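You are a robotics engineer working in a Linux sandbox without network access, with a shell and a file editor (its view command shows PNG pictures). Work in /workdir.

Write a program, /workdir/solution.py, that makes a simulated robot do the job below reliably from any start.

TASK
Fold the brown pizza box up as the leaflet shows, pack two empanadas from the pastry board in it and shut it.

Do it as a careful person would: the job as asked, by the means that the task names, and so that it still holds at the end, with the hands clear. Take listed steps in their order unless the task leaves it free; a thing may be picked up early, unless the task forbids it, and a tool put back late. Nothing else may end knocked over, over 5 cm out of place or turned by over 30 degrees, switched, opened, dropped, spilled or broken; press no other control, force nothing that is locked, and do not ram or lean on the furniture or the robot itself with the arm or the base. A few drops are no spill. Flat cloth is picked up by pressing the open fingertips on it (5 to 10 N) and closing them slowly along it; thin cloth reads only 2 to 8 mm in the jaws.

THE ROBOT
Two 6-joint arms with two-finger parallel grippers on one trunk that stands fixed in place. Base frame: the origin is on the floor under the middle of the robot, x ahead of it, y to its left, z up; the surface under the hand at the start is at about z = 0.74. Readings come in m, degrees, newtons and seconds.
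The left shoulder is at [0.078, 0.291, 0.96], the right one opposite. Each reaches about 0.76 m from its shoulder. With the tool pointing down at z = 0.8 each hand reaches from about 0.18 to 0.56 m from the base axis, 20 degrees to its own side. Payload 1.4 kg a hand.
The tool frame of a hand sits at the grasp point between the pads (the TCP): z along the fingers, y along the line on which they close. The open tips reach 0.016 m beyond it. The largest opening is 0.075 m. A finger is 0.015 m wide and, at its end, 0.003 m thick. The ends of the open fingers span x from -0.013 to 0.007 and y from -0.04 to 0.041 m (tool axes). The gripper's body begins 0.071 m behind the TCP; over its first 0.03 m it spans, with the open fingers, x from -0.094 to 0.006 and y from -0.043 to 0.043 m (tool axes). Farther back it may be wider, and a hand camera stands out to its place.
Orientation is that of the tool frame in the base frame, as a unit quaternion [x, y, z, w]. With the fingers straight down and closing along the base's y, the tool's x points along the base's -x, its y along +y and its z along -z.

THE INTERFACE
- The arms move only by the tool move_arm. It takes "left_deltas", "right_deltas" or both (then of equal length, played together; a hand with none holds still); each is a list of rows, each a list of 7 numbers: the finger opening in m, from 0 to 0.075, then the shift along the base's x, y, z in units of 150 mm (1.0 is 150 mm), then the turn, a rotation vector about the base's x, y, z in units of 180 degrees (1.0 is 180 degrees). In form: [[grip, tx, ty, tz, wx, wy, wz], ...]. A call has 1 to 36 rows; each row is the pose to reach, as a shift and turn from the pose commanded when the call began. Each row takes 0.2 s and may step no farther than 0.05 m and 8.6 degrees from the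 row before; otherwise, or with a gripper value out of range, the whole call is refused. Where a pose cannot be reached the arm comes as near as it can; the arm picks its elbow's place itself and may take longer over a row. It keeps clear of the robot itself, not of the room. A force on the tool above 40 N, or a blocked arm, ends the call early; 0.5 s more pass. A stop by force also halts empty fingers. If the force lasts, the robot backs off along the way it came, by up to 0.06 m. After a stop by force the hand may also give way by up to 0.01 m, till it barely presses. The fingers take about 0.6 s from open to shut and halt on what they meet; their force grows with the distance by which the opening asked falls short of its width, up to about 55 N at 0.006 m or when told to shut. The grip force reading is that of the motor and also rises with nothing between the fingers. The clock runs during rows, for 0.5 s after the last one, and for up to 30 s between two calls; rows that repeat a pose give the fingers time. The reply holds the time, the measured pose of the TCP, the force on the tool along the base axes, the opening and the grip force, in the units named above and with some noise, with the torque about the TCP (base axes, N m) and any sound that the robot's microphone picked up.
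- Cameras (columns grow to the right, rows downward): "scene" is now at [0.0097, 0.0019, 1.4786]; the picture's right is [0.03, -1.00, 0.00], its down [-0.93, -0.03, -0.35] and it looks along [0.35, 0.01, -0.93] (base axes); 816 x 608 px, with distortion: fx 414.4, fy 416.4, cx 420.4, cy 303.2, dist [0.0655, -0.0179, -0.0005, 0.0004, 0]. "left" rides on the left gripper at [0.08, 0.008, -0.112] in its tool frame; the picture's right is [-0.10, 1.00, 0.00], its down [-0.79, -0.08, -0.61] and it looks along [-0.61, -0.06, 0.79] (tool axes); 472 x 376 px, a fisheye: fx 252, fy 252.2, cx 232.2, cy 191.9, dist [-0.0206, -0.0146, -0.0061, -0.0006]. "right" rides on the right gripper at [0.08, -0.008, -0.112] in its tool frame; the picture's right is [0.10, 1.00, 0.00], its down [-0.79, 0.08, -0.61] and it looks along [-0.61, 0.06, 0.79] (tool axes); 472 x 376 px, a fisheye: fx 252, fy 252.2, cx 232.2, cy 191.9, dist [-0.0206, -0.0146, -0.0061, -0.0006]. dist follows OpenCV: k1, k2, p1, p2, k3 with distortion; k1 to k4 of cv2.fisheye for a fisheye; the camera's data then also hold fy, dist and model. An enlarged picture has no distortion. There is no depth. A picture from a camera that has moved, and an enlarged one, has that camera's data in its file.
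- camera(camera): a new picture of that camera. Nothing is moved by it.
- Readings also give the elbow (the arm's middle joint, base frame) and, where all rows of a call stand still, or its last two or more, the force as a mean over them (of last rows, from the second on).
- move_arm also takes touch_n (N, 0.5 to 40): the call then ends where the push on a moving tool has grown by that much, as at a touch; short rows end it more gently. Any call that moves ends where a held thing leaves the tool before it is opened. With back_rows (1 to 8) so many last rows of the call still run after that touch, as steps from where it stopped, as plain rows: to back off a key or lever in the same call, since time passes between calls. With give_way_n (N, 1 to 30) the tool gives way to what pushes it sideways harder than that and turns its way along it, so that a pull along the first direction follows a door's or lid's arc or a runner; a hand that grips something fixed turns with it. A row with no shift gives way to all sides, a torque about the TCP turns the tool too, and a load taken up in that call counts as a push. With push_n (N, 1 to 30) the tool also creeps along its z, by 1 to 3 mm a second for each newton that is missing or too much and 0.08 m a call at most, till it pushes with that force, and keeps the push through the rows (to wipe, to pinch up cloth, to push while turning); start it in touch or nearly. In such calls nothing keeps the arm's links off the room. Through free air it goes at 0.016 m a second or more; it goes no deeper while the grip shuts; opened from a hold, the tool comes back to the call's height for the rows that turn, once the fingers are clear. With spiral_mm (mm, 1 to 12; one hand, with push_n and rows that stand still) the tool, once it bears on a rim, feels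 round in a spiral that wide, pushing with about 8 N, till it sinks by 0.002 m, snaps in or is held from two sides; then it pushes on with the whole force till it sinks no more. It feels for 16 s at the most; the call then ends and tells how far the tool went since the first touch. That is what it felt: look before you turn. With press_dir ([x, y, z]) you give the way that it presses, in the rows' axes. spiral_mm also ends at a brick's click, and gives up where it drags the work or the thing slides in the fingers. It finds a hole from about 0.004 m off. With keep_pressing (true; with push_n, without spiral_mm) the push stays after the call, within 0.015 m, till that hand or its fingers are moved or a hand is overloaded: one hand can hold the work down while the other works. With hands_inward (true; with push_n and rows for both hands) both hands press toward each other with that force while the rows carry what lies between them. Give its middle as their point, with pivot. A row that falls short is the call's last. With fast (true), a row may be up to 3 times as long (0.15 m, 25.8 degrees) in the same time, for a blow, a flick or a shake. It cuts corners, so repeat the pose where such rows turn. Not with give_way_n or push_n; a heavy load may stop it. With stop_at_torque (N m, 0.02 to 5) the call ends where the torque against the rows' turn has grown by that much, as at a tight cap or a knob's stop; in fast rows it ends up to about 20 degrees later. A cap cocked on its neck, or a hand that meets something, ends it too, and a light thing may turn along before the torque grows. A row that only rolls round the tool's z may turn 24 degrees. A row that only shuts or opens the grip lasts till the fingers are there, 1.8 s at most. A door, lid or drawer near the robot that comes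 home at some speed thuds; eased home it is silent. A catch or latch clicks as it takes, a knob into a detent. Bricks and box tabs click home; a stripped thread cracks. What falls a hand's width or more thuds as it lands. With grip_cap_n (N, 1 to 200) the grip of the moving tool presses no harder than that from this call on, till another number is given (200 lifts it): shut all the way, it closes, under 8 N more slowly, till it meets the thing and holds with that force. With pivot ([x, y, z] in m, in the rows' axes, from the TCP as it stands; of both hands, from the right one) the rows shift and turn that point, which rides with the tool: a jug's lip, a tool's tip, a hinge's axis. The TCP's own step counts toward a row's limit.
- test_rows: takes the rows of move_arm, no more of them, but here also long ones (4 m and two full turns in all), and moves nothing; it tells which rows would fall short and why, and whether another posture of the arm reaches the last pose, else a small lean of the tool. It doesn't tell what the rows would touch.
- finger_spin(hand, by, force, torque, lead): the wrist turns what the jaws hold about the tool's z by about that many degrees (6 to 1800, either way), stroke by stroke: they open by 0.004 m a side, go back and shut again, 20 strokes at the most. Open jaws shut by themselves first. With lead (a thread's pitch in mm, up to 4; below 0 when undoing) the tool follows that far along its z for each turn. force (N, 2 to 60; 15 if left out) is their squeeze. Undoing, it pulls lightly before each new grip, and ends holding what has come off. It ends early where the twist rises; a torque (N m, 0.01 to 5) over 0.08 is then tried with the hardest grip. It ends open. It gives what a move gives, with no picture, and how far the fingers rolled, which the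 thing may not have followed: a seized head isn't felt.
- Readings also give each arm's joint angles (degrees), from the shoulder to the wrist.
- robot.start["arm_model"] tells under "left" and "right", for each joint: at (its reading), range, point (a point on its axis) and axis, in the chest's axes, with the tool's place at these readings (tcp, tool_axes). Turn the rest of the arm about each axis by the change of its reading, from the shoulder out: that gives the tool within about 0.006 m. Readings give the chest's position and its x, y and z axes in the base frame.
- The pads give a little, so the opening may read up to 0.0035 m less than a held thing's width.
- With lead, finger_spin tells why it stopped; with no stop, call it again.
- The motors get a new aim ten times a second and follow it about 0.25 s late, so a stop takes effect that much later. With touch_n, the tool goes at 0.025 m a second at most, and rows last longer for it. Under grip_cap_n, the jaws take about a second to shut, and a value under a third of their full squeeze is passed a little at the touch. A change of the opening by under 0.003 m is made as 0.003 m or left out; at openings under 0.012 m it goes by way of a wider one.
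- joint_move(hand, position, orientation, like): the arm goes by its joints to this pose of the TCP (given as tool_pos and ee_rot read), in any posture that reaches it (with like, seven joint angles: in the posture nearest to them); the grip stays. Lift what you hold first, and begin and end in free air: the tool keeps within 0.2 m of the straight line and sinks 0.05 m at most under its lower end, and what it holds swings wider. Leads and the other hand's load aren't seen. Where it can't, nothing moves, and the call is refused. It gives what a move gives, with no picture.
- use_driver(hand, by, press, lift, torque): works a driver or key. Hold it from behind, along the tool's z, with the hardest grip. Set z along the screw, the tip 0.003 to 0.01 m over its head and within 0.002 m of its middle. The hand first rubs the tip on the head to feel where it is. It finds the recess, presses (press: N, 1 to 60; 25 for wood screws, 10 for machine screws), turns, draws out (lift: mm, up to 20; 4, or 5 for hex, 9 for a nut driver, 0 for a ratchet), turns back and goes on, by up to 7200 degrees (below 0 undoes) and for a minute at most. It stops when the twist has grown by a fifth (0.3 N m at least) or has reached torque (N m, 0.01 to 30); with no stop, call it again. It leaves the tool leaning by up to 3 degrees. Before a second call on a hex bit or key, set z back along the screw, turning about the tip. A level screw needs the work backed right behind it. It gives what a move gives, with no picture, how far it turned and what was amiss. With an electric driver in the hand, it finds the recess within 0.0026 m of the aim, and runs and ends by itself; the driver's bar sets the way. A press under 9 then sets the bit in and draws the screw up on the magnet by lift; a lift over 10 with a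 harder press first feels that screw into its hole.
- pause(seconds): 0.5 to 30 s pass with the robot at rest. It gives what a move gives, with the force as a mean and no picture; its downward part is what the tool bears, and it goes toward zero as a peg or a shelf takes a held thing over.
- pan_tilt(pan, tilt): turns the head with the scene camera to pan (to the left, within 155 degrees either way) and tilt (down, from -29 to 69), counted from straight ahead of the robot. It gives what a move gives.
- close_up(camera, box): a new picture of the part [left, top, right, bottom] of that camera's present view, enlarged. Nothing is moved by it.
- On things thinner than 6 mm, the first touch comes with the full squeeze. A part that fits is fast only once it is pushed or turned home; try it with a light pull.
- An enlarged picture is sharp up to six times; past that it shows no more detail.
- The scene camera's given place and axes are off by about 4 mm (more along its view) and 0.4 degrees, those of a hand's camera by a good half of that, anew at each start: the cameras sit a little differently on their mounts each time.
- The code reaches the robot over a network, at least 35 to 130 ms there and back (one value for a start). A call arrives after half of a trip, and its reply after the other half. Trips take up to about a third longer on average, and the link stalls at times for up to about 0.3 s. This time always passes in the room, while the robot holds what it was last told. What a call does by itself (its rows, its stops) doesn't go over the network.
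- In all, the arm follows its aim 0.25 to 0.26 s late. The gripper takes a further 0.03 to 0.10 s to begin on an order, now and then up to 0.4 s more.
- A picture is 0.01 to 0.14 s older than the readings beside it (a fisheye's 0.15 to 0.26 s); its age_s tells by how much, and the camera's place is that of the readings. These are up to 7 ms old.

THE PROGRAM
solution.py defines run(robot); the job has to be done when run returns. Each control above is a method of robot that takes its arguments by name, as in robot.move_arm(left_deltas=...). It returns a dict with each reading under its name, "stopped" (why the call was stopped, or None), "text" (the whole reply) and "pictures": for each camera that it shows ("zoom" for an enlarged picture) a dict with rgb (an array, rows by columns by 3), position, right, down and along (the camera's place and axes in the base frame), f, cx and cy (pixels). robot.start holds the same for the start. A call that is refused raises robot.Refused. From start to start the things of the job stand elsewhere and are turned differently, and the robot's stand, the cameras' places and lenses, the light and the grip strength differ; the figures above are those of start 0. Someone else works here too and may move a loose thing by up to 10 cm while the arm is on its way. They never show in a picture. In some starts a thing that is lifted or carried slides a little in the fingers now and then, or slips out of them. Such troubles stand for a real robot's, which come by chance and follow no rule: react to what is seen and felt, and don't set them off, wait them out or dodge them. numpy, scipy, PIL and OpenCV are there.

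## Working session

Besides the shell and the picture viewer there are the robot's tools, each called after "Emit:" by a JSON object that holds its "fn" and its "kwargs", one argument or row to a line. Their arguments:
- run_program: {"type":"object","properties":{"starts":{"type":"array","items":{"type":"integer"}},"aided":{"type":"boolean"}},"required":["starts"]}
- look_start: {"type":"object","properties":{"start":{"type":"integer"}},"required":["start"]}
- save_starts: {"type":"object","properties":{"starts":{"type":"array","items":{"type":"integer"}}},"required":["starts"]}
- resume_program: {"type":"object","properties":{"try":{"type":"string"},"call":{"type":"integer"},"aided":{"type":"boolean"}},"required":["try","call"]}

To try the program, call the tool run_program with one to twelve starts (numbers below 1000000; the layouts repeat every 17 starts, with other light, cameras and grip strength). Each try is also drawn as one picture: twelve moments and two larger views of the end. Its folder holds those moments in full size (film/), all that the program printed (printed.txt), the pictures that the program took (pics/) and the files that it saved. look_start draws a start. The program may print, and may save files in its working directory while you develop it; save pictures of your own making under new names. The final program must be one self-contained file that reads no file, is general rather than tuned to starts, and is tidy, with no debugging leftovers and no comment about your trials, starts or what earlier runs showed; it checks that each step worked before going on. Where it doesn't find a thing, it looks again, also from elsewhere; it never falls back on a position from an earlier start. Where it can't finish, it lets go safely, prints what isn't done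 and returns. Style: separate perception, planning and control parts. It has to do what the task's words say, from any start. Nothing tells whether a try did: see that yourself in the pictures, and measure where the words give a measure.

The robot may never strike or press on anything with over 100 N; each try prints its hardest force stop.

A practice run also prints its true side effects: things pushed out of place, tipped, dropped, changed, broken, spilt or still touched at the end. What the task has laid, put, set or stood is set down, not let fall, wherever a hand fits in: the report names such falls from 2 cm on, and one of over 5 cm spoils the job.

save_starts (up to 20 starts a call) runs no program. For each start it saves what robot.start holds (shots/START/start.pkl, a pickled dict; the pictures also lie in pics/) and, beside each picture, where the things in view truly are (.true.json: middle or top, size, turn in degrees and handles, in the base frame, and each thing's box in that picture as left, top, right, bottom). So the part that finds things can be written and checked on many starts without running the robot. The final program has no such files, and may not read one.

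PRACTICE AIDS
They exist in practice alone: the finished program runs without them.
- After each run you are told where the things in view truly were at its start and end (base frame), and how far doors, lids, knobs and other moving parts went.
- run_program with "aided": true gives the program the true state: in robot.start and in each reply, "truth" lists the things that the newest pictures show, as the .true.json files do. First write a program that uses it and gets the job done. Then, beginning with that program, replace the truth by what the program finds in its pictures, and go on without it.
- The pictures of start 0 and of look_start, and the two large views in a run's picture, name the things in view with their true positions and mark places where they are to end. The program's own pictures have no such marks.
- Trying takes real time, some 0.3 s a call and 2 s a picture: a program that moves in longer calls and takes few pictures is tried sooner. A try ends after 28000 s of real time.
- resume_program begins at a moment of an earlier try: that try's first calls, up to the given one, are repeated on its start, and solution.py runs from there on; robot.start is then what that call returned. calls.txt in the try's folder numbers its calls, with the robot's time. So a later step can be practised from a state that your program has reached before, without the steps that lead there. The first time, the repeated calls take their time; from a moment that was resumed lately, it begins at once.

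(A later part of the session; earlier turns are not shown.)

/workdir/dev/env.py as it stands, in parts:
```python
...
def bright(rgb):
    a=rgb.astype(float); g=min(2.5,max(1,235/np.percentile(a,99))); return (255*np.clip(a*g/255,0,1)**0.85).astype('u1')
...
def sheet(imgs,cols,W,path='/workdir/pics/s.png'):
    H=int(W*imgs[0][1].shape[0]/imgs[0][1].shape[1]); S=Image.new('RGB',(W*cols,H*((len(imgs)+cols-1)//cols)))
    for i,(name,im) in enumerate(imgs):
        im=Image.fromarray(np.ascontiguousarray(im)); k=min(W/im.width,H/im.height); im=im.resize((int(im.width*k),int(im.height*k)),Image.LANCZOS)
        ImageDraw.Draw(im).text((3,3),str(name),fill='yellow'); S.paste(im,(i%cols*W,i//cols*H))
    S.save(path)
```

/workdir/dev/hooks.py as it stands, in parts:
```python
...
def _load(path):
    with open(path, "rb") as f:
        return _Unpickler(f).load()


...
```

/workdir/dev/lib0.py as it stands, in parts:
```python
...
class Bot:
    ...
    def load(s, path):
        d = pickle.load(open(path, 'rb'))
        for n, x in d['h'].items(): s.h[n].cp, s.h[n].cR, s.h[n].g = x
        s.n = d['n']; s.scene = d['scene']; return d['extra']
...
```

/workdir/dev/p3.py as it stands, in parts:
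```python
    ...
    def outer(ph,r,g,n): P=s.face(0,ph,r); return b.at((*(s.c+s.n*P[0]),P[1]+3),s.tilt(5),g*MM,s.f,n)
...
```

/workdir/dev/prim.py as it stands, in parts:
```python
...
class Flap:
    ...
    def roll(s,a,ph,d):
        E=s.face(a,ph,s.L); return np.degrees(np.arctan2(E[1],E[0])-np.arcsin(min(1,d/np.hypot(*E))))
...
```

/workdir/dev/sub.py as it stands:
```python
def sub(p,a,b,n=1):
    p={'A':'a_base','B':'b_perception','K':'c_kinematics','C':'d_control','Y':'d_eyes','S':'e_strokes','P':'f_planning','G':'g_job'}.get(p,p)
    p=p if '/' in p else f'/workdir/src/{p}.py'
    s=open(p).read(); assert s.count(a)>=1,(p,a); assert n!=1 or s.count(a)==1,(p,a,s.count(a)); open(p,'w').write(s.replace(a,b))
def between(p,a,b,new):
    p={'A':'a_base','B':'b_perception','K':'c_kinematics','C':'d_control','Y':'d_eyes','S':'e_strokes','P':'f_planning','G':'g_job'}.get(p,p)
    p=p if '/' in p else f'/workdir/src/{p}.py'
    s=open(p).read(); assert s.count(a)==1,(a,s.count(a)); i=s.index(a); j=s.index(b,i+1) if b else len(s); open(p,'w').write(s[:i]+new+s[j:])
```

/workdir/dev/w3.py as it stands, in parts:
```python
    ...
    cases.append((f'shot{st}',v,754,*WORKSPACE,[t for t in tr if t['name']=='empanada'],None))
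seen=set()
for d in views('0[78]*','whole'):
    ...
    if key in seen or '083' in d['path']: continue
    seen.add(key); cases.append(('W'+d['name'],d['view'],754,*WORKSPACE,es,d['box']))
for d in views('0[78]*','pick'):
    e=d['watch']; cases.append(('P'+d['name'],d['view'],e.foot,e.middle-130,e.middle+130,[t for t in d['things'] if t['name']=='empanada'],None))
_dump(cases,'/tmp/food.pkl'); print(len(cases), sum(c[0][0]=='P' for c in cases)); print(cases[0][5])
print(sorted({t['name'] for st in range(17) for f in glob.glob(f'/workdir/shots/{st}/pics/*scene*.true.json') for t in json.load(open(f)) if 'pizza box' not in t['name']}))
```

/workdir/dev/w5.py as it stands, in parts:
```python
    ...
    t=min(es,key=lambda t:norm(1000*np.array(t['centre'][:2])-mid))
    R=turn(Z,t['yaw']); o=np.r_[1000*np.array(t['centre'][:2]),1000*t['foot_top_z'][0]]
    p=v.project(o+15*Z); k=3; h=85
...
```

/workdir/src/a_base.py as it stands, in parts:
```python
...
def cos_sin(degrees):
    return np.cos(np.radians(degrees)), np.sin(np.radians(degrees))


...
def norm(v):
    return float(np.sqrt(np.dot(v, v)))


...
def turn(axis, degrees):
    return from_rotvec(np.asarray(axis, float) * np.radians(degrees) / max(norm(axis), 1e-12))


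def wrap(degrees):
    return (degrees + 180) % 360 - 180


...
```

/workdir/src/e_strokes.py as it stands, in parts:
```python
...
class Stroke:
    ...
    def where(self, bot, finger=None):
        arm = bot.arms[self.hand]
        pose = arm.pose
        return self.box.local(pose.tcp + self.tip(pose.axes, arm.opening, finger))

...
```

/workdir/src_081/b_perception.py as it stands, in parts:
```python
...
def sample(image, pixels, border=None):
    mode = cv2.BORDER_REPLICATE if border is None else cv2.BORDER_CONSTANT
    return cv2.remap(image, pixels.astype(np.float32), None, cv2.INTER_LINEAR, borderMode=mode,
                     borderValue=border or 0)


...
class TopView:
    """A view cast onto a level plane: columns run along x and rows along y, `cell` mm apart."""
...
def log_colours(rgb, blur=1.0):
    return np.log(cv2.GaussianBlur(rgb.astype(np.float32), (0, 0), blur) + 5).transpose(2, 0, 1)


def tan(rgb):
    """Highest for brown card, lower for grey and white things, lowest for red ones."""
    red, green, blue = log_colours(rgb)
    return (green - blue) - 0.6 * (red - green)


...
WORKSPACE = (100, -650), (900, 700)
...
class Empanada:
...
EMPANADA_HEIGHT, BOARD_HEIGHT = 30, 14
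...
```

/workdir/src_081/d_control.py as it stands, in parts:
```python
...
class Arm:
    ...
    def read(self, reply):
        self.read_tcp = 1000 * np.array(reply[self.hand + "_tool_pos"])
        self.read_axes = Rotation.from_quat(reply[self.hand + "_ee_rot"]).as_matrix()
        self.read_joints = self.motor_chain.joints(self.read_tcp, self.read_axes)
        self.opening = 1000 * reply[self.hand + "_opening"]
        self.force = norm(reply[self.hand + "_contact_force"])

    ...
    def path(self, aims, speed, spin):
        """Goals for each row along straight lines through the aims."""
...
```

View /workdir/pics/s.png

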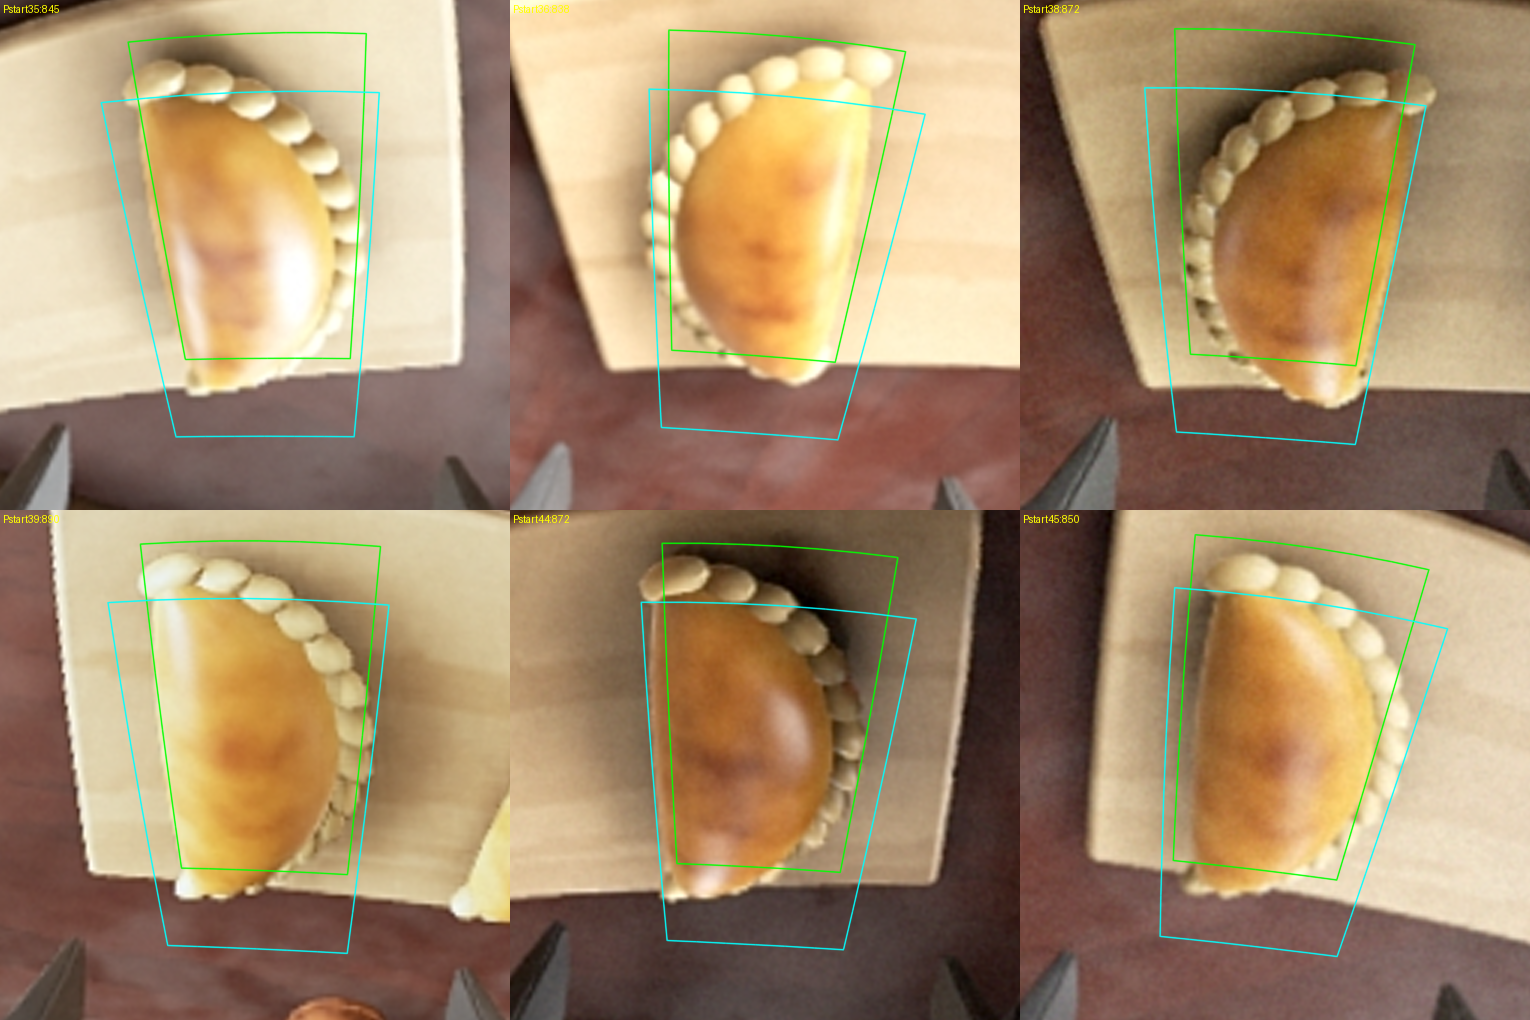

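```bash
cd /workdir && cat > dev/newfood.py <<'EOF'
A=46; B=20.5; Y0=-23; ZC=10; H=20; PW=0.8; WE=1; WC=1; C=0.03; CL=0.2; DI=5; DO=4
def body():
    t, p = np.meshgrid(np.radians(np.linspace(-88, 88, 17)), np.radians(np.arange(0, 360, 20)))
    w = np.cos(t) ** PW
    return np.dstack([A * np.sin(t), Y0 + B * w * (1 + np.cos(p)), ZC + w * np.sin(p) * np.where(p < np.pi, H, ZC)]).reshape(-1, 3)
def rim_of(top, ground, xy, yaw):
    rays = body() @ turn(Z, yaw).T + (*xy, ground) - top.camera
    flat = top.camera[:2] + rays[:, :2] * (top.height - top.camera[2]) / rays[:, 2:]
    hull = cv2.convexHull(flat.astype(np.float32))[:, 0] @ (1, 1j)
    way = np.r_[0, np.cumsum(np.abs(np.roll(hull, -1) - hull))]
    rim = np.interp(np.arange(48) * way[-1] / 48, way, np.r_[hull, hull[0]])
    along = np.roll(rim, -1) - np.roll(rim, 1)
    return rim, -1j * along / np.abs(along)
def cands(view, ground, low, high):
    top = TopView(view, ground + HZ, low, high, cell=1.5)
    red, green, blue = log_colours(top.rgb)
    golden = np.where(top.seen, tan(top.rgb), 0).astype(np.float32)
    yellow = green - blue
    slopes = [(cv2.Sobel(a, -1, 1, 0) + 1j * cv2.Sobel(a, -1, 0, 1)) / 8 for a in (green, 2*yellow)]
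    edges = top.seen * sum(s * s for s in slopes) / (sum(np.abs(s) ** 2 for s in slopes) + C ** 2)
    def at(image, places):
        return sample(np.float32(image), (np.dstack([places.real, places.imag]) - top.low) / top.cell)
    def best_near(xy, yaw, reach, step):
        rim, out = rim_of(top, ground, xy, yaw)
        shifts = np.array(list(itertools.product(np.arange(-reach, reach + 1, step), repeat=2)))
        rims = rim + (shifts @ (1, 1j))[:, None]
        e = (at(er, rims) * (out ** 2).real + at(ei, rims) * (out ** 2).imag).mean(1)
        c = np.clip((at(yellow, rims - DI * out) - at(yellow, rims + DO * out)) / CL, -1, 1).mean(1)
        score = WE * e + WC * c
        i = score.argmax()
        return score[i], yaw, e[i], c[i], *(xy + shifts[i])
    er, ei = np.float32(edges.real), np.float32(edges.imag)
    smooth = cv2.GaussianBlur(golden, (0, 0), 6)
    peaks = smooth - cv2.blur(golden, (70, 70))*0.5
    out=[]
    for _ in range(5):
        i = np.unravel_index(peaks.argmax(), peaks.shape); seed = top.xy[i]; pk=peaks[i]
        fit = max(best_near(seed, yaw, 28, 4) for yaw in range(0, 360, 10))
        fit = max(best_near(np.array(fit[-2:]), fit[1] + more, 4, 1) for more in range(-8, 9, 2))
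        xy = np.array(fit[-2:]); c, s = cos_sin(fit[1]); d = top.xy - xy
        core = np.hypot((d @ (c, s)) / 35, (d @ (-s, c)) / 15) < 1
        if all(norm(xy - o) > 35 for o, _ in out): out.append((xy, np.r_[fit[:4], np.percentile(golden[core], 75) if core.any() else 0, pk]))
        peaks[(np.hypot((d @ (c, s)) / 65, (d @ (-s, c)) / 35) < 1) | (np.linalg.norm(top.xy - seed, axis=2) < 25)] = -9
    return out
HZ=14
EOF
python3 dev/w4.py P; python3 dev/w4.py sW
```

```text
time 0.3685017451643944
48 mean [ 0.18  1.92 -1.12  0.02] sd [5.77 6.44 5.23 0.14] max [18.62 14.4  22.    1.  ]
good Pstart39:890 [-1.2  -4.34  3.    0.  ] [  1.21 276.     0.66   0.55   0.73   0.51]
good Pstart50:793 [-6.59 -2.13 11.    0.  ] [  1.26 128.     0.5    0.76   0.44   0.37]
good Pstart35:845 [2.71 2.92 6.   0.  ] [  1.27 136.     0.64   0.63   0.31   0.38]
good Pstart50:801 [-1.86 14.4   7.    0.  ] [  1.28 136.     0.61   0.67   0.19   0.3 ]
good Pstart50:801 [ -3.24 -14.04  -1.     1.  ] [  1.31 296.     0.55   0.76   0.41   0.34]
good Pstart50:793 [-1.33 14.09  7.    0.  ] [  1.33 136.     0.64   0.69   0.22   0.33]
good Pstart38:900 [ 18.62   8.65 -22.     0.  ] [  1.37 232.     0.54   0.83   0.51   0.4 ]
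good Pstart38:879 [ 18.2   10.97 -18.     0.  ] [  1.39 236.     0.55   0.83   0.5    0.42]
worst Pstart38:900 [ 18.62   8.65 -22.     0.  ] [  1.37 232.     0.54   0.83   0.51   0.4 ]
worst Pstart38:879 [ 18.2   10.97 -18.     0.  ] [  1.39 236.     0.55   0.83   0.5    0.42]
worst Pstart50:801 [-1.86 14.4   7.    0.  ] [  1.28 136.     0.61   0.67   0.19   0.3 ]
worst Pstart50:793 [-1.33 14.09  7.    0.  ] [  1.33 136.     0.64   0.69   0.22   0.33]
worst Pstart50:801 [ -3.24 -14.04  -1.     1.  ] [  1.31 296.     0.55   0.76   0.41   0.34]
bad Pstart39:890 [ 615.1  -367.53] [  1.5  272.     0.64   0.86   0.18   0.17]
bad Pstart36:838 [ 561.57 -435.93] [  1.29 178.     0.56   0.73   0.18   0.19]
bad Pstart36:861 [ 555.56 -436.85] [  1.24 180.     0.52   0.72   0.15   0.19]
bad Pstart38:886 [ 247.06 -304.36] [  1.07 228.     0.47   0.6    0.5    0.19]
bad Pstart44:886 [ 262.47 -250.69] [  1.05 242.     0.43   0.62   0.54   0.2 ]
bad Pstart44:872 [ 262.83 -255.63] [  1.04 234.     0.36   0.68   0.46   0.19]
bad Pstart38:900 [ 332.18 -336.28] [  1.   226.     0.51   0.5    0.41   0.18]
bad Pstart44:893 [ 263.74 -256.2 ] [  1.   240.     0.31   0.69   0.43   0.19]
time 0.9459399907819687
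124 mean [ 0.76 -0.54 -0.97  0.02] sd [4.66 5.97 3.57 0.15] max [11.53 16.46 10.    1.  ]
good shot8 [-1.15 16.46  0.    0.  ] [  1.06 266.     0.47   0.59   0.5    0.37]
good Wstart39:9 [ 4.11 13.39 -3.    0.  ] [  1.13 282.     0.51   0.63   0.67   0.46]
good Wstart39:9 [-1.19 15.58  1.    0.  ] [  1.16 274.     0.58   0.58   0.63   0.43]
good Wstart44:935 [-2.78 14.2   2.    0.  ] [  1.16 264.     0.49   0.67   0.5    0.32]
good Wstart39:925 [-0.21 15.03 -1.    0.  ] [  1.18 272.     0.57   0.61   0.64   0.43]
good Wstart22:7 [-4.68 15.77 -1.    0.  ] [  1.18 272.     0.58   0.61   0.39   0.44]
good shot8 [-6.61 15.79  4.    0.  ] [  1.19 258.     0.57   0.62   0.47   0.35]
good Wstart38:924 [-3.42 -3.12  2.    1.  ] [  1.24 210.     0.65   0.59   0.33   0.28]
worst shot8 [-1.15 16.46  0.    0.  ] [  1.06 266.     0.47   0.59   0.5    0.37]
worst shot5 [ -2.21 -15.97   7.     1.  ] [  1.42 112.     0.55   0.86   0.71   0.55]
worst shot8 [-6.61 15.79  4.    0.  ] [  1.19 258.     0.57   0.62   0.47   0.35]
worst Wstart22:7 [-4.68 15.77 -1.    0.  ] [  1.18 272.     0.58   0.61   0.39   0.44]
worst Wstart39:9 [-1.19 15.58  1.    0.  ] [  1.16 274.     0.58   0.58   0.63   0.43]
bad Wstart35:1037 [388. 247.] [  1.5  218.     0.67   0.83   0.28   0.23]
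bad Wstart24:6 [ 595.5 -445. ] [  1.24 140.     0.59   0.65   0.17   0.18]
bad Wstart41:829 [ 595.5 -449.5] [  1.21 140.     0.54   0.67   0.19   0.19]
bad Wstart45:1066 [ 538.  -447.5] [  1.21 136.     0.54   0.67   0.15   0.17]
bad Wstart41:913 [ 595.5 -449.5] [  1.21 140.     0.55   0.66   0.19   0.19]
bad Wstart41:870 [ 595.5 -449.5] [  1.21 140.     0.55   0.66   0.18   0.19]
bad Wstart41:928 [ 595.5 -449.5] [  1.2  140.     0.55   0.66   0.19   0.19]
bad Wstart36:9 [ 589. -456.] [  1.19 138.     0.57   0.62   0.18   0.19]
```

```bash
cd /workdir && cat > dev/w6.py <<'EOF'
exec(open('/workdir/dev/env.py').read()); exec(open('/workdir/dev/newfood.py').read())
imgs=[]
for name,v,ground,low,high,es,box in _load('/tmp/food.pkl'):
    if not any(name.endswith(w) for w in sys.argv[1:]): continue
    mid=np.mean([1000*np.array(t['centre'][:2]) for t in es],0)
    top=TopView(v,ground+HZ,mid-110,mid+110,1.5)
    red, green, blue = log_colours(top.rgb,0.7)
    g=(cv2.Sobel(green, -1, 1, 0) + 1j * cv2.Sobel(green, -1, 0, 1))/8
    bl=lambda a:cv2.GaussianBlur(np.float32(a),(0,0),2)
    rough=np.sqrt(np.maximum(bl(abs(g)**2)-np.hypot(bl((g*g).real),bl((g*g).imag)),0))
    im=cv2.resize(bright(top.rgb),None,fx=2,fy=2)
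    for xy,val in cands(v,ground,mid-110,mid+110)[:2]:
        rim,_=rim_of(top,ground,xy,val[1]); cv2.polylines(im,[((np.c_[rim.real,rim.imag]-top.low)/1.5*2).astype(np.int32)],True,(0,255,0),1)
    G=lambda a:np.dstack([np.clip(a*255,0,255).astype('u1')]*3)
    imgs+=[(name,im),('tan',G(tan(top.rgb)+.1)),('g-b',G((green-blue)/1.3)),('r-b',G((red-blue)/2)),('rough',G(rough*10))]
sheet(imgs,5,240)
EOF
python3 dev/w6.py 38:900 50:801 shot8 39:9 35:1037
```

```text
(no output)
```

View /workdir/pics/s.png

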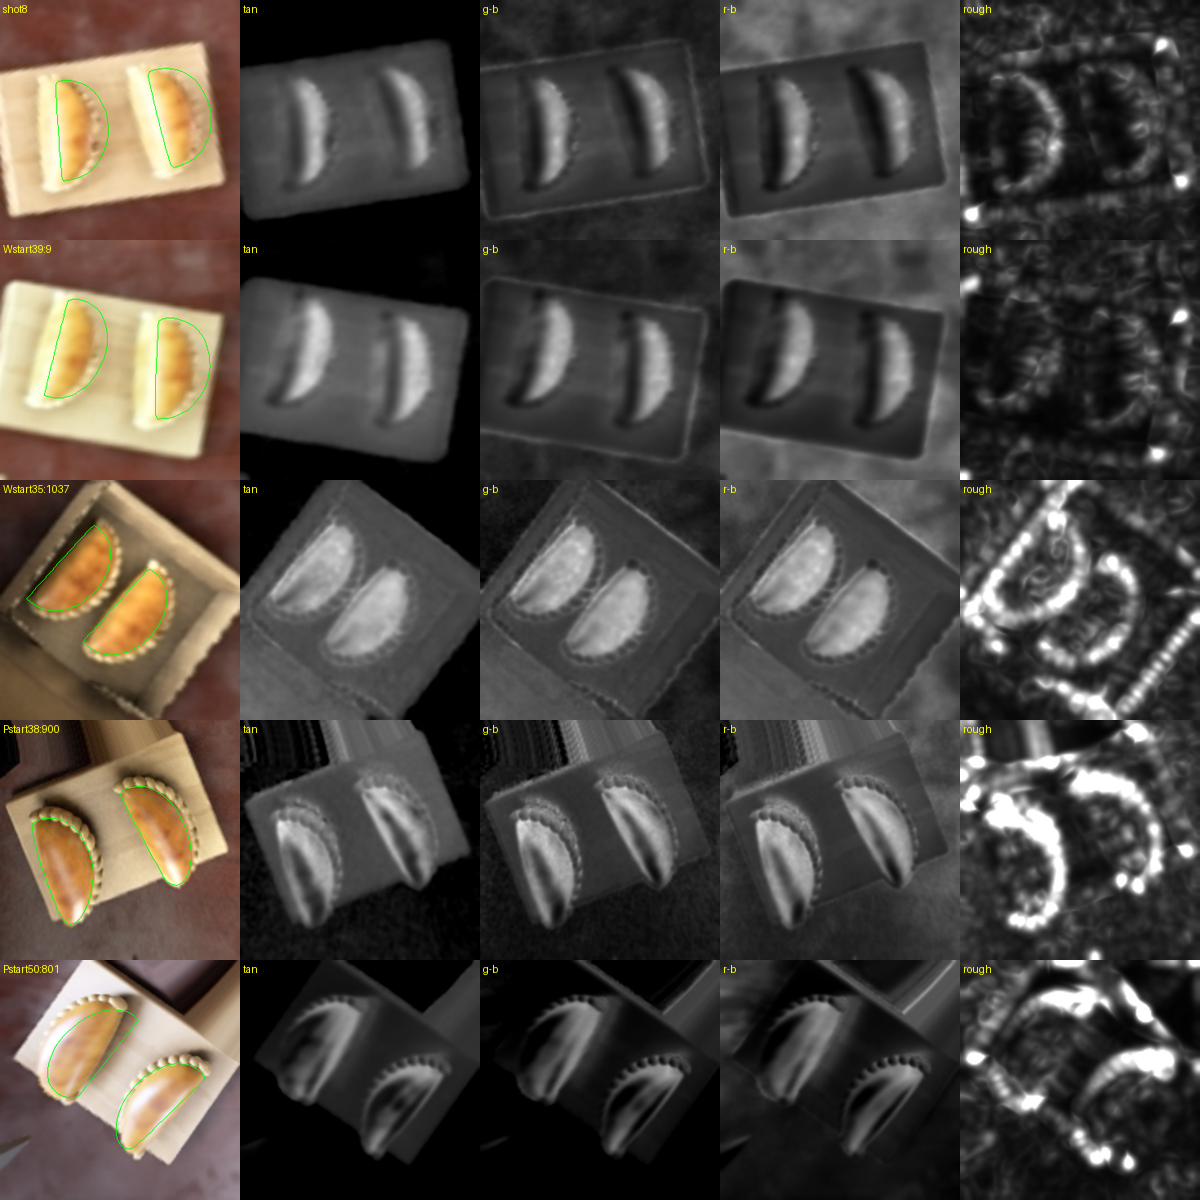

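```bash
cd /workdir && cat > dev/w7.py <<'EOF'
exec(open('/workdir/dev/env.py').read()); exec(open('/workdir/dev/newfood.py').read())
np.set_printoptions(precision=2)
def cast(top,pts,ground,xy,yaw):
    rays = pts @ turn(Z, yaw).T + (*xy, ground) - top.camera
    return (top.camera[:2] + rays[:, :2] * (top.height - top.camera[2]) / rays[:, 2:]) @ (1,1j)
tt=np.radians(np.linspace(0,180,24))
CR=np.c_[49.5*np.cos(tt),-21+42.5*np.sin(tt),np.full(24,12)]
OUT=np.c_[61*np.cos(tt),-21+54*np.sin(tt),np.full(24,10)]
STR=np.c_[np.linspace(-45,45,12),np.full(12,-32),np.full(12,10)]
names='eL eC contrast absC roughCrimp roughIn roughOut roughStr Tin Tcore Tcrimp Tout Tstr Lin Lcore Lcrimp Lout Lstr gIn gCrimp gOut gStr alongCrimp absOut eOuter'.split()
def feats(top,ground,xy,yaws,shifts):
    red, green, blue = log_colours(top.rgb,0.7); T=np.float32(tan(top.rgb)); yellow=cv2.GaussianBlur(green-blue,(0,0),0.7)
    gl,gc=[(cv2.Sobel(a, -1, 1, 0) + 1j * cv2.Sobel(a, -1, 0, 1)) / 8 for a in (green, 2*yellow)]
    eL=gl*gl/(abs(gl)**2+C*C); eC=gc*gc/(abs(gc)**2+C*C)
    bl=lambda a:cv2.GaussianBlur(np.float32(a),(0,0),2)
    sq=gl*gl+gc*gc/4; tr=bl(abs(gl)**2+abs(gc)**2/4)
    rough=np.sqrt(np.maximum(tr-np.hypot(bl(sq.real),bl(sq.imag)),0)); rough=np.log(rough+0.01); gm=np.log(np.sqrt(tr)+0.01)
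    def at(image, places): return sample(np.float32(image), (np.dstack([places.real, places.imag]) - top.low) / top.cell)
    def ed(e,p,o): return (at(e.real,p)*(o**2).real+at(e.imag,p)*(o**2).imag).mean(1)
    F=[]; sh=(shifts@(1,1j))[:,None]; Tc=np.maximum(T,np.percentile(T,60)); Lc=np.maximum(green,np.percentile(green,75)-0.5)
    for yaw in yaws:
        rim,out=rim_of(top,ground,xy,yaw); R=rim+sh; inn=R-DI*out; core=(R+R.mean(1)[:,None]*1.5)/2.5
        cr,ou,st=(cast(top,p,ground,xy,yaw)+sh for p in (CR,OUT,STR)); tang=np.gradient(cr[0]); tang/=abs(tang)
        d=at(yellow,inn)-at(yellow,R+DO*out); bg=np.median(np.c_[at(T,ou),at(T,st)],1)[:,None]
        F.append(np.c_[ed(eL,R,out),ed(eC,R,out),np.clip(d/CL,-1,1).mean(1),np.clip(abs(d)/CL,0,1).mean(1),
           np.transpose([at(rough,p).mean(1) for p in (cr,core,ou,st)]+[at(m,p).mean(1) for m in (Tc,Lc) for p in (inn,core,cr,ou,st)]+[at(gm,p).mean(1) for p in (core,cr,ou,st)]),
           ed(eL,cr,tang),np.minimum(abs(at(T,np.c_[inn,core])-bg)/0.1,1).mean(1),ed(eL,cr+(ou-cr)*0.4,1j*tang)])
    return np.array(F,np.float32)
data=[]; rng=np.random.default_rng(0)
shifts=np.array(list(itertools.product(np.arange(-21,22,3),repeat=2))); dy=np.r_[np.arange(-24,25,6),180+np.arange(-24,25,12)]
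for name,v,ground,low,high,es,box in _load('/tmp/food.pkl'):
    if name[0]=='W' and int(name.split(':')[1])>940: continue
    for t in es:
        c=1000*np.array(t['centre'][:2]); ground=1000*t['foot_top_z'][0]
        if t['tilt']>10: continue
        top=TopView(v,ground+HZ,c-110,c+110,1.5)
        rim,_=rim_of(top,ground,c,t['yaw']); p=((np.c_[rim.real,rim.imag]-top.low)/1.5).astype(int)
        if top.seen[p[:,1],p[:,0]].mean()<0.9: continue
        S=shifts@turn(Z,t['yaw'])[:2,:2].T
        data.append((name,feats(top,ground,c,t['yaw']+dy,S).reshape(-1,len(names))))
E=np.array([(*s,y) for y in dy for s in shifts])
pickle.dump((names,data,E),open('/tmp/feat.pkl','wb')); print(len(data))
EOF
python3 dev/w7.py; cat > dev/w8.py <<'EOF'
import pickle,sys,numpy as np
from scipy.optimize import minimize
from scipy.special import logsumexp
np.set_printoptions(precision=2,suppress=True,linewidth=200)
names,data,E=pickle.load(open('/tmp/feat.pkl','rb'))
Fall=np.array([d[1] for d in data]); Fall-=Fall.mean(1,keepdims=True); sd=Fall.std((0,1)); Fall/=sd
pos=(abs(E[:,0])<=9)&(abs(E[:,1])<=6)&(abs(E[:,2])<=6); wt=np.array([3. if d[0][0]=='P' else 1 for d in data]); wt/=wt.sum()
def fit(use,show=True):
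    F=np.ascontiguousarray(Fall[:,:,use])
    def f(w):
        s=F@w.astype('f4'); a=logsumexp(s,1,keepdims=True); sp=np.where(pos,s,-1e9); b=logsumexp(sp,1,keepdims=True)
        return (a-b)[:,0]@wt+0.01*w@w, ((np.exp(s-a)-np.exp(sp-b))*wt[:,None]).astype('f4').ravel()@F.reshape(-1,len(w))+0.02*w
    r=minimize(f,np.zeros(len(use)),jac=True,method='L-BFGS-B',options=dict(maxiter=40))
    if show:
        print('loss',r.fun,{names[i]:round(float(w/sd[i]),1) for i,w in zip(use,r.x)}); e=E[(F@r.x).argmax(1)]
        for k in 'PWs':
            m=np.array([d[0][0]==k for d in data]); print(k,m.sum(),e[m].mean(0),e[m].std(0),[(d[0],x) for d,x in zip(data,e) if d[0][0]==k and (abs(x[0])>9 or abs(x[1])>6 or abs(x[2])>6)])
    return r.fun
if sys.argv[1:]: fit([names.index(n) for n in sys.argv[1:]])
else:
    use=[]
    for k in range(6):
        l,i=min((fit(use+[i],False),i) for i in range(len(names)) if i not in use); use.append(i); print(names[i],l,flush=True)
    fit(use)
EOF
timeout 550 python3 dev/w8.py
```

```text
147
absC 1.1306648679770412
roughOut 0.8379828591531356
roughCrimp 0.7236948462362631
eL 0.669073597748613
Lcrimp 0.6126065280784285
Tcrimp 0.5840395001906107
loss 0.5840395001906107 {'absC': 18.1, 'roughOut': 5.6, 'roughCrimp': 6.9, 'eL': 8.5, 'Lcrimp': 14.5, 'Tcrimp': 13.8}
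P 48 [-1.5   0.12 -0.25] [4.9  5.01 2.11] [('Pstart50:800', array([-12,   6,   0])), ('Pstart50:800', array([-6,  9,  0])), ('Pstart50:840', array([-3,  9,  0])), ('Pstart50:801', array([0, 9, 0])), ('Pstart50:808', array([-12,   6,   0])), ('Pstart50:808', array([-6,  9,  0])), ('Pstart50:853', array([-9,  9,  0]))]
W 71 [-0.42 -2.54 -0.76] [4.65 4.35 3.17] [('Wstart19:7', array([ 3, -9, -6])), ('Wstart19:7', array([ 0, -9,  0])), ('Wstart23:6', array([-9, -9, -6])), ('Wstart23:6', array([-12,  -6,   0])), ('Wstart32:6', array([3, 9, 0])), ('Wstart50:9', array([ 0, 12, -6])), ('Wstart35:887', array([  3,  -3, -12])), ('Wstart38:9', array([ 0, -9,  0])), ('Wstart50:837', array([ 3, -9,  0])), ('Wstart50:837', array([ 0,  9, -6])), ('Wstart50:884', array([ 6, -9,  0]))]
s 28 [ 1.07 -1.18 -0.64] [4.69 3.62 2.45] [('shot5', array([-3, -9,  6])), ('shot15', array([12, -3,  0]))]
```

```bash
cd /workdir && python3 - <<'EOF'
import re
s=open('dev/w3.py').read()
s=s[:s.index('print(sorted(')]
s=s.replace("seen=set()","""seen=set(); OFF={}
def shifted(d,es):
    run=d['path'].split('/')[3].split('_')[1]
    if d['box'] is not None and d['tbox'] is not None and norm(d['box'].place-d['tbox'][:3])<16: OFF[run]=(d['box'].place-d['tbox'][:3],d['tbox'][:2])
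    if run not in OFF: return es
    o,c=OFF[run]; out=[]
    for t in es:
        p=turn(Z,o[2])[:2,:2]@(1000*np.array(t['centre'][:2])-c)+c+o[:2]
        out.append({**t,'centre':[*p/1000,t['centre'][2]],'yaw':t['yaw']+o[2]})
    return out""")
s=s.replace("*WORKSPACE,es,d['box']","*WORKSPACE,shifted(d,es),d['box']").replace("e.middle+130,[t for t in d['things'] if t['name']=='empanada']","e.middle+130,shifted(d,[t for t in d['things'] if t['name']=='empanada'])")
s+="print({k:v[0] for k,v in OFF.items()})\n"
open('dev/w3.py','w').write(s)
s=open('dev/w8.py').read()
s=s.replace("pos=(abs(E[:,0])<=9)&(abs(E[:,1])<=6)&(abs(E[:,2])<=6)","pos=np.array([(abs(E[:,0])<=k)&(abs(E[:,1])<=k)&(abs(E[:,2])<=6) for d in data for k in [9 if d[0][0]=='s' else 3]])")
open('dev/w8.py','w').write(s)
EOF
python3 dev/w3.py | tail -1; python3 dev/w7.py; timeout 450 python3 dev/w8.py
```

```text
{'start17': array([ 1.4, -0.2, -0.5]), 'start18': array([ 5.8, -3.2, -0.3]), 'start19': array([-6.3,  0.8,  0. ]), 'start20': array([-0.7,  2.3,  0. ]), 'start21': array([ 1.8,  2.2, -0.6]), 'start22': array([-0.3,  6.6, -0.2]), 'start23': array([5.6, 2.6, 0. ]), 'start24': array([ 0.8,  6.2, -0.2]), 'start26': array([-4. ,  1.9,  0.5]), 'start27': array([5.7, 7. , 0.4]), 'start28': array([-1.4,  3.6,  0.2]), 'start32': array([ 5. ,  9.2, -0.5]), 'start35': array([-4.7,  1.1,  0.4]), 'start39': array([0.5, 1. , 0.3]), 'start41': array([-1.9,  6.1,  0.5]), 'start44': array([ 0.4, -0.2,  0.3]), 'start45': array([-5. ,  5.8,  0.6]), 'start50': array([-8.7, -6.1,  0.2]), 'start36': array([-2.3, -4.9,  0.9]), 'start38': array([-0.7,  5. ,  0.1])}
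147
eC 0.7315810310809912
roughCrimp 0.618433266885742
Lcrimp 0.5602196972383647
Lstr 0.5299198127874203
eOuter 0.5007048839360763
eL 0.4872488143298513
loss 0.4872488143298513 {'eC': 17.7, 'roughCrimp': 6.5, 'Lcrimp': 12.6, 'Lstr': -6.2, 'eOuter': 7.7, 'eL': 5.4}
P 48 [-0.12 -0.12 -0.62] [2.87 2.67 2.52] [('Pstart39:890', array([ 0, -9,  6]))]
W 71 [ 0.38  0.46 -1.77] [2.89 2.05 3.95] [('Wstart22:7', array([  3,   0, -12])), ('Wstart36:858', array([ 12,  -3, -12]))]
s 28 [1.18 1.93 6.86] [ 4.56  3.78 35.7 ] [('shot8', array([  9,  15, 192]))]
```

```bash
cd /workdir && for s in "eC eL roughCrimp" "eC eL roughCrimp Lcrimp" "eC eL roughCrimp Lcrimp absC" "eC eL roughCrimp Lcrimp eOuter" "eC eL gCrimp Lcrimp" "eC eL roughCrimp Lcrimp Tin" "eC eL roughCrimp Lcrimp Lstr absOut"; do python3 dev/w8.py $s; done
```

```text
loss 0.598813971768015 {'eC': 21.2, 'eL': 6.2, 'roughCrimp': 7.8}
P 48 [ 0.12 -1.12 -1.  ] [3.62 2.34 3.32] [('Pstart39:890', array([ 12,  -3, -18])), ('Pstart39:890', array([ 0, -9,  6]))]
W 71 [ 0.42 -0.08 -1.77] [3.16 2.19 5.46] [('Wstart22:7', array([ 3, -6, 18])), ('Wstart22:7', array([  3,   0, -12])), ('Wstart41:870', array([-6,  0, 12])), ('Wstart35:842', array([  6,   0, -12])), ('Wstart35:887', array([  3,   0, -12])), ('Wstart36:835', array([  6,   0, -12])), ('Wstart36:858', array([ 12,  -3, -12]))]
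s 28 [ 1.61  0.64 -1.07] [4.91 2.7  4.26] [('shot4', array([ 12,   0, -12]))]
loss 0.5317957990714341 {'eC': 18.9, 'eL': 7.8, 'roughCrimp': 6.4, 'Lcrimp': 14.1}
P 48 [ 0.06 -0.56 -1.  ] [3.09 2.5  2.24] []
W 71 [ 0.13  0.21 -1.52] [3.08 2.03 4.69] [('Wstart22:7', array([  3,   0, -12])), ('Wstart24:6', array([  6,  -3, -12])), ('Wstart41:870', array([-9,  0, 12])), ('Wstart36:858', array([ 12,  -3, -12]))]
s 28 [ 1.39  0.75 -1.5 ] [5.35 2.85 4.13] [('shot4', array([ 12,   0, -12]))]
loss 0.5200976120791726 {'eC': 16.9, 'eL': 7.9, 'roughCrimp': 5.9, 'Lcrimp': 13.4, 'absC': 6.2}
P 48 [-0.19 -0.56 -0.75] [3.09 2.57 2.63] []
W 71 [-0.04  0.    1.44] [ 3.36  2.52 22.  ] [('Wstart22:7', array([  0, -12, 180])), ('Wstart22:7', array([  3,   0, -12])), ('Wstart39:9', array([-9,  3, 12])), ('Wstart41:870', array([-9,  0, 12])), ('Wstart35:842', array([  6,   0, -12])), ('Wstart36:858', array([ 12,  -3, -12])), ('Wstart38:9', array([-3,  0, 12]))]
s 28 [ 0.96  0.86 -1.07] [4.88 2.87 3.6 ] []
loss 0.5191762690491595 {'eC': 17.8, 'eL': 7.6, 'roughCrimp': 6.2, 'Lcrimp': 13.7, 'eOuter': 5.2}
P 48 [ 0.   -0.25 -0.75] [2.94 2.73 2.63] [('Pstart39:890', array([ 0, -9,  6]))]
W 71 [ 0.25  0.34 -1.86] [3.09 2.05 4.68] [('Wstart22:7', array([  3,   0, -12])), ('Wstart22:7', array([  3,   0, -12])), ('Wstart41:870', array([-9,  0, 12])), ('Wstart50:9', array([  6,  -3, -12])), ('Wstart36:858', array([ 12,  -3, -12]))]
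s 28 [ 0.96  1.29 -0.86] [4.68 2.83 3.48] [('shot5', array([  3,  -3, -12]))]
loss 0.585180953919474 {'eC': 21.1, 'eL': 7.1, 'gCrimp': 3.4, 'Lcrimp': 15.0}
P 48 [-0.12 -0.81 -0.62] [3.   2.27 1.83] []
W 71 [-0.04 -0.21  4.06] [ 3.58  2.82 30.32] [('Wstart22:7', array([  0, -12, 180])), ('Wstart22:7', array([  9, -12, 180])), ('Wstart35:9', array([  6,   0, -12])), ('Wstart39:9', array([-9,  3, 12])), ('Wstart41:870', array([-9,  0, 12])), ('Wstart36:858', array([ 12,  -3, -12]))]
s 28 [ 1.5   0.75 -1.07] [5.17 2.96 4.26] [('shot4', array([ 12,   0, -12]))]
loss 0.5316248047493503 {'eC': 19.1, 'eL': 7.9, 'roughCrimp': 6.4, 'Lcrimp': 14.2, 'Tin': -1.7}
P 48 [ 0.   -0.56 -0.88] [3.   2.42 2.12] []
W 71 [ 0.08  0.21 -1.44] [3.1  2.03 4.67] [('Wstart22:7', array([  3,   0, -12])), ('Wstart24:6', array([  6,  -3, -12])), ('Wstart41:870', array([-9,  0, 12])), ('Wstart36:858', array([ 12,  -3, -12]))]
s 28 [ 1.39  0.64 -1.5 ] [5.35 2.82 4.13] [('shot4', array([ 12,   0, -12]))]
loss 0.5126032582255786 {'eC': 18.9, 'eL': 6.3, 'roughCrimp': 7.1, 'Lcrimp': 13.2, 'Lstr': -4.8, 'absOut': 0.5}
P 48 [ 0.   -0.38 -0.75] [3.12 2.5  2.33] []
W 71 [ 0.08  0.08 -1.18] [2.93 1.95 4.57] [('Wstart22:7', array([  3,   0, -12])), ('Wstart41:870', array([-6,  0, 12])), ('Wstart36:858', array([ 12,  -3, -12]))]
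s 28 [ 0.96  0.86 -0.21] [4.61 2.76 3.75] []
```

```bash
cd /workdir && cat > /tmp/ed.py <<'EOF'
import sys; sys.path.insert(0,'/workdir/dev')
from sub import *
between('B','EMPANADA_HEIGHT, BOARD_HEIGHT = 30, 14','def find_table_edges','''EMPANADA_HEIGHT, BOARD_HEIGHT = 30, 14


def _empanada_shape():
    """Points on an empanada's body and along its crimp; x runs along it, y toward the crimp."""
    along, around = np.meshgrid(np.radians(np.linspace(-88, 88, 17)), np.radians(np.arange(0, 360, 20)))
    girth, arc = np.cos(along) ** 0.8, np.linspace(0, np.pi, 24)
    body = np.dstack([46 * np.sin(along), 20.5 * girth * (1 + np.cos(around)) - 23,
                      10 + girth * np.sin(around) * np.where(around < np.pi, 20, 10)])
    return body.reshape(-1, 3), np.c_[49.5 * np.cos(arc), 42.5 * np.sin(arc) - 21, np.full(len(arc), 12)]


class EmpanadaMatch:
    """Finds the empanada near a place by the outline of its golden body and by its pale, beaded crimp.

    Places and directions on the table are complex numbers here.
    """

    BODY, CRIMP = _empanada_shape()

    def __init__(self, view, ground, near):
        self.ground, self.top = ground, TopView(view, ground + EMPANADA_HEIGHT / 2, near - 110, near + 110, cell=1.5)
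        _, green, blue = log_colours(self.top.rgb, 0.7)
        light, colour = ((cv2.Sobel(a, -1, 1, 0) + 1j * cv2.Sobel(a, -1, 0, 1)) / 8 * self.top.seen
                         for a in (green, cv2.GaussianBlur(green - blue, (0, 0), 0.7)))
        self.edges = 3 * colour ** 2 / (abs(colour) ** 2 + 0.015 ** 2) + 1.2 * light ** 2 / (abs(light) ** 2 + 0.03 ** 2)
        squares = light ** 2 + colour ** 2
        total, *one_way = (cv2.GaussianBlur(a, (0, 0), 2)
                           for a in (abs(light) ** 2 + abs(colour) ** 2, squares.real, squares.imag))
        self.beads = (np.log(np.sqrt(np.maximum(total - np.hypot(*one_way), 0)) + 0.01)
                      + 2.2 * np.maximum(green, np.percentile(green, 75) - 0.5))
        _, yaw, *middle = max(self._best_near(near, yaw, 28, 3.5) for yaw in range(0, 360, 8))
        _, yaw, *middle = max(self._best_near(middle, yaw + more, 4, 1) for more in range(-6, 7, 2))
        self.found = Empanada(np.array(middle), yaw, ground)

    def _sample(self, image, places):
        return sample(np.float32(image), (np.dstack([places.real, places.imag]) - self.top.low) / self.top.cell)

    def _lines(self, middle, yaw):
        """The body's outline with its outward directions, and the crimp, as the camera would see them."""
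        body, crimp = (self.top.cast(points @ turn(Z, yaw).T + (*middle, self.ground)) for points in (self.BODY, self.CRIMP))
        hull = cv2.convexHull(np.float32(body))[:, 0] @ (1, 1j)
        way = np.r_[0, np.cumsum(abs(np.roll(hull, -1) - hull))]
        outline = np.interp(np.arange(48) * way[-1] / 48, way, np.r_[hull, hull[0]])
        along = np.roll(outline, -1) - np.roll(outline, 1)
        return outline, -1j * along / abs(along), crimp @ (1, 1j)

    def _edge_along(self, outline, outward):
        edges = self._sample(self.edges.real, outline) - 1j * self._sample(self.edges.imag, outline)
        return (edges * outward ** 2).real.mean(1)

    def _best_near(self, middle, yaw, reach, step):
        outline, outward, crimp = self._lines(middle, yaw)
        shifts = np.array(list(itertools.product(np.arange(-reach, reach + 1, step), repeat=2)))
        moves = shifts @ [[1], [1j]]
        scores = self._edge_along(outline + moves, outward) + self._sample(self.beads, crimp + moves).mean(1)
        return scores.max(), yaw, *(middle + shifts[scores.argmax()])

    def evidence(self):
        """How clear the outline is, how golden the body, and how golden what lies around it."""
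        outline, outward, _ = self._lines(self.found.middle, self.found.yaw)
        inside, outside = (self._sample(tan(self.top.rgb), outline + np.outer(ways, outward)) for ways in ((-4, -9, -14), (13,)))
        return self._edge_along(outline, outward)[0], np.percentile(inside, 75), np.median(outside)


def find_empanadas(view, ground):
    """The empanadas in the workspace, taken to lie on something `ground` high."""
    top = TopView(view, ground + EMPANADA_HEIGHT / 2, *WORKSPACE, cell=3)
    golden = np.float32(np.maximum(tan(top.rgb), 0) * top.seen)
    spots, found = cv2.GaussianBlur(golden, (0, 0), 3) - 0.5 * cv2.blur(golden, (35, 35)), []
    for _ in range(6):
        spot = top.xy[np.unravel_index(spots.argmax(), spots.shape)]
        match = EmpanadaMatch(view, ground, spot)
        if all(norm(match.found.middle - e.found.middle) > 40 for e in found):
            found.append(match)
        along, across, _ = np.moveaxis((top.xy - match.found.middle) @ turn(Z, match.found.yaw)[:2], -1, 0)
        spots[(np.hypot(along / 65, across / 35) < 1) | (np.linalg.norm(top.xy - spot, axis=2) < 25)] = -1
    return found


''')
between('B','    def shadow(self, box):','def log_colours','''    def cast(self, points):
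        """Where the points appear on the plane."""
        rays = points - self.camera
        return self.camera[:2] + rays[:, :2] * (self.height - self.camera[2]) / rays[:, 2:]

    def shadow(self, box):
        """The cells that the box covers as seen from the camera."""
        mask = np.zeros(self.seen.shape, np.uint8)
        for corners in box.corners().values():
            cells = (self.cast(corners) - self.low) / self.cell
            cv2.fillConvexPoly(mask, np.round(cells * 8).astype(np.int32), 1, shift=3)
        return mask


''')
EOF
python3 /tmp/ed.py; cat > dev/w9.py <<'EOF'
exec(open('/workdir/dev/env.py').read())
np.set_printoptions(precision=2)
for kinds in ('P','sW'):
  good=[];bad=[];t0=time.time(); cases=[c for c in _load('/tmp/food.pkl') if c[0][0] in kinds]
  for name,v,ground,low,high,es,box in cases:
    lvl=0
    if box is not None:
        top=TopView(v,743,*WORKSPACE,3); lvl=np.median(tan(top.rgb)[(top.shadow(box)>0)&top.seen])
    if kinds=='P':
        mid=(low+high)/2; ms=[EmpanadaMatch(v,ground,mid+d) for d in ((0,0),(60,60),(-60,60),(60,-60),(-60,-60))]
    else: ms=find_empanadas(v,ground)
    hit=set()
    for k,m in enumerate(ms):
        xy=m.found.middle; j0=None; val=np.r_[m.evidence(),lvl]
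        for j,t in enumerate(es):
            c=1000*np.array(t['centre'][:2]); foot=1000*t['foot_top_z'][0]
            p=xy+(xy-v.origin[:2])*(ground-foot)/(v.origin[2]-ground-15)
            if norm(p-c)<25: j0=j; u=np.array(cos_sin(t['yaw'])); err=np.r_[(p-c)@u,(p-c)@(-u[1],u[0]),wrap(m.found.yaw-t['yaw'])]
        if j0 is None: bad.append((name,xy.round(),val,round(min([norm(xy-1000*np.array(t['centre'][:2])) for t in es],default=999))))
        else:
            hit.add(j0)
            if kinds!='P' or k==0: good.append((name,err,val))
    for j,t in enumerate(es):
        if j not in hit and kinds!='P': print('MISS',name,t['centre'])
  print('time',(time.time()-t0)/len(cases))
  E=np.array([g[1] for g in good]); print(len(E),'mean',E.mean(0),'sd',E.std(0),'max',np.abs(E).max(0))
  for key in (lambda g:g[2][0],lambda g:g[2][1],lambda g:g[2][1]-g[2][2]):
    for g in sorted(good,key=key)[:3]: print('good',*g)
  for g in sorted(good,key=lambda g:-np.abs(g[1]).max())[:4]: print('worst',*g)
  for g in sorted(bad,key=lambda g:-min(g[2][0]/1.8,g[2][1]/0.3,(g[2][1]-g[2][2])/0.12))[:6]: print('bad',*g)
EOF
python3 dev/w9.py
```

```text
time 0.469917893409729
32 mean [ 0.88  0.33 -1.73] sd [2.88 1.79 1.74] max [8.33 4.1  5.2 ]
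good Pstart35:845 [ 0.09 -2.43 -0.4 ] [2.4  0.46 0.13 0.  ]
good Pstart39:890 [ 1.97 -0.97 -3.3 ] [2.55 0.72 0.2  0.  ]
good Pstart41:796 [ 0.09  2.12 -3.5 ] [2.64 0.63 0.21 0.  ]
good Pstart50:801 [ 0.82  3.28 -1.2 ] [2.67 0.37 0.04 0.  ]
good Pstart50:793 [ 0.65  2.89 -1.2 ] [2.71 0.39 0.04 0.  ]
good Pstart50:846 [ 1.27  1.7  -3.2 ] [2.95 0.4  0.05 0.  ]
good Pstart35:845 [ 0.09 -2.43 -0.4 ] [2.4  0.46 0.13 0.  ]
good Pstart50:801 [ 0.82  3.28 -1.2 ] [2.67 0.37 0.04 0.  ]
good Pstart38:893 [-0.65 -0.86 -0.1 ] [2.78 0.54 0.2  0.  ]
worst Pstart36:861 [ 8.33 -2.92 -3.9 ] [2.88 0.56 0.16 0.  ]
worst Pstart36:838 [ 7.91 -2.23 -1.9 ] [2.86 0.59 0.18 0.  ]
worst Pstart44:879 [ 5.79  1.03 -3.3 ] [3.09 0.5  0.14 0.  ]
worst Pstart36:806 [ 5.44 -3.03 -3.9 ] [2.65 0.58 0.15 0.  ]
bad Pstart44:900 [ 347. -237.] [ 1.7   0.21 -0.01  0.  ] 93
bad Pstart35:805 [539. -77.] [ 1.24  0.21 -0.11  0.  ] 47
bad Pstart44:893 [ 348. -241.] [ 1.66  0.21 -0.12  0.  ] 95
bad Pstart44:886 [ 349. -238.] [ 1.62  0.2  -0.1   0.  ] 96
bad Pstart38:872 [ 265. -331.] [1.21 0.27 0.17 0.  ] 62
bad Pstart39:890 [ 522. -252.] [ 1.21  0.2  -0.11  0.  ] 41
MISS shot0 [0.372, -0.18, 0.769]
time 0.6655448367518764
123 mean [ 0.67  0.22 -1.44] sd [ 3.76  2.68 23.01] max [ 14.85  12.77 177.9 ]
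good shot16 [  4.22   0.44 -11.  ] [1.4  0.6  0.19 0.  ]
good Wstart22:7 [  2.97   0.13 -10.8 ] [1.56 0.55 0.21 0.19]
good shot16 [ 3.81  0.87 -9.  ] [1.64 0.6  0.21 0.  ]
good Wstart38:924 [ 13.98 -12.77 177.9 ] [ 2.48  0.35 -0.08  0.23]
good shot4 [2.24 0.06 8.  ] [1.82 0.45 0.18 0.  ]
good shot8 [ 2.54 -3.43  2.  ] [1.91 0.47 0.2  0.  ]
good Wstart36:894 [-0.11  0.93 -6.9 ] [2.58 0.48 0.23 0.21]
good Wstart36:894 [-1.29 -0.59  0.1 ] [2.62 0.5  0.24 0.21]
good shot4 [2.24 0.06 8.  ] [1.82 0.45 0.18 0.  ]
worst Wstart38:924 [ 13.98 -12.77 177.9 ] [ 2.48  0.35 -0.08  0.23]
worst Wstart22:7 [   7.73  -11.01 -174.8 ] [1.71 0.65 0.2  0.19]
worst shot5 [-14.85  -3.27  21.  ] [1.9  0.71 0.26 0.  ]
worst shot8 [-12.11   1.16  10.  ] [1.76 0.52 0.21 0.  ]
bad Wstart36:835 [416. 367.] [1.97 0.34 0.21 0.21] 245
bad Wstart35:1052 [306. 210.] [2.11 0.32 0.17 0.21] 140
bad Wstart35:950 [309. 226.] [1.94 0.3  0.17 0.21] 151
bad Wstart45:1114 [258. 171.] [2.09 0.29 0.15 0.19] 128
bad Wstart45:1066 [256. 164.] [2.19 0.29 0.16 0.19] 127
bad Wstart35:1037 [272. 219.] [1.69 0.32 0.17 0.22] 162
```

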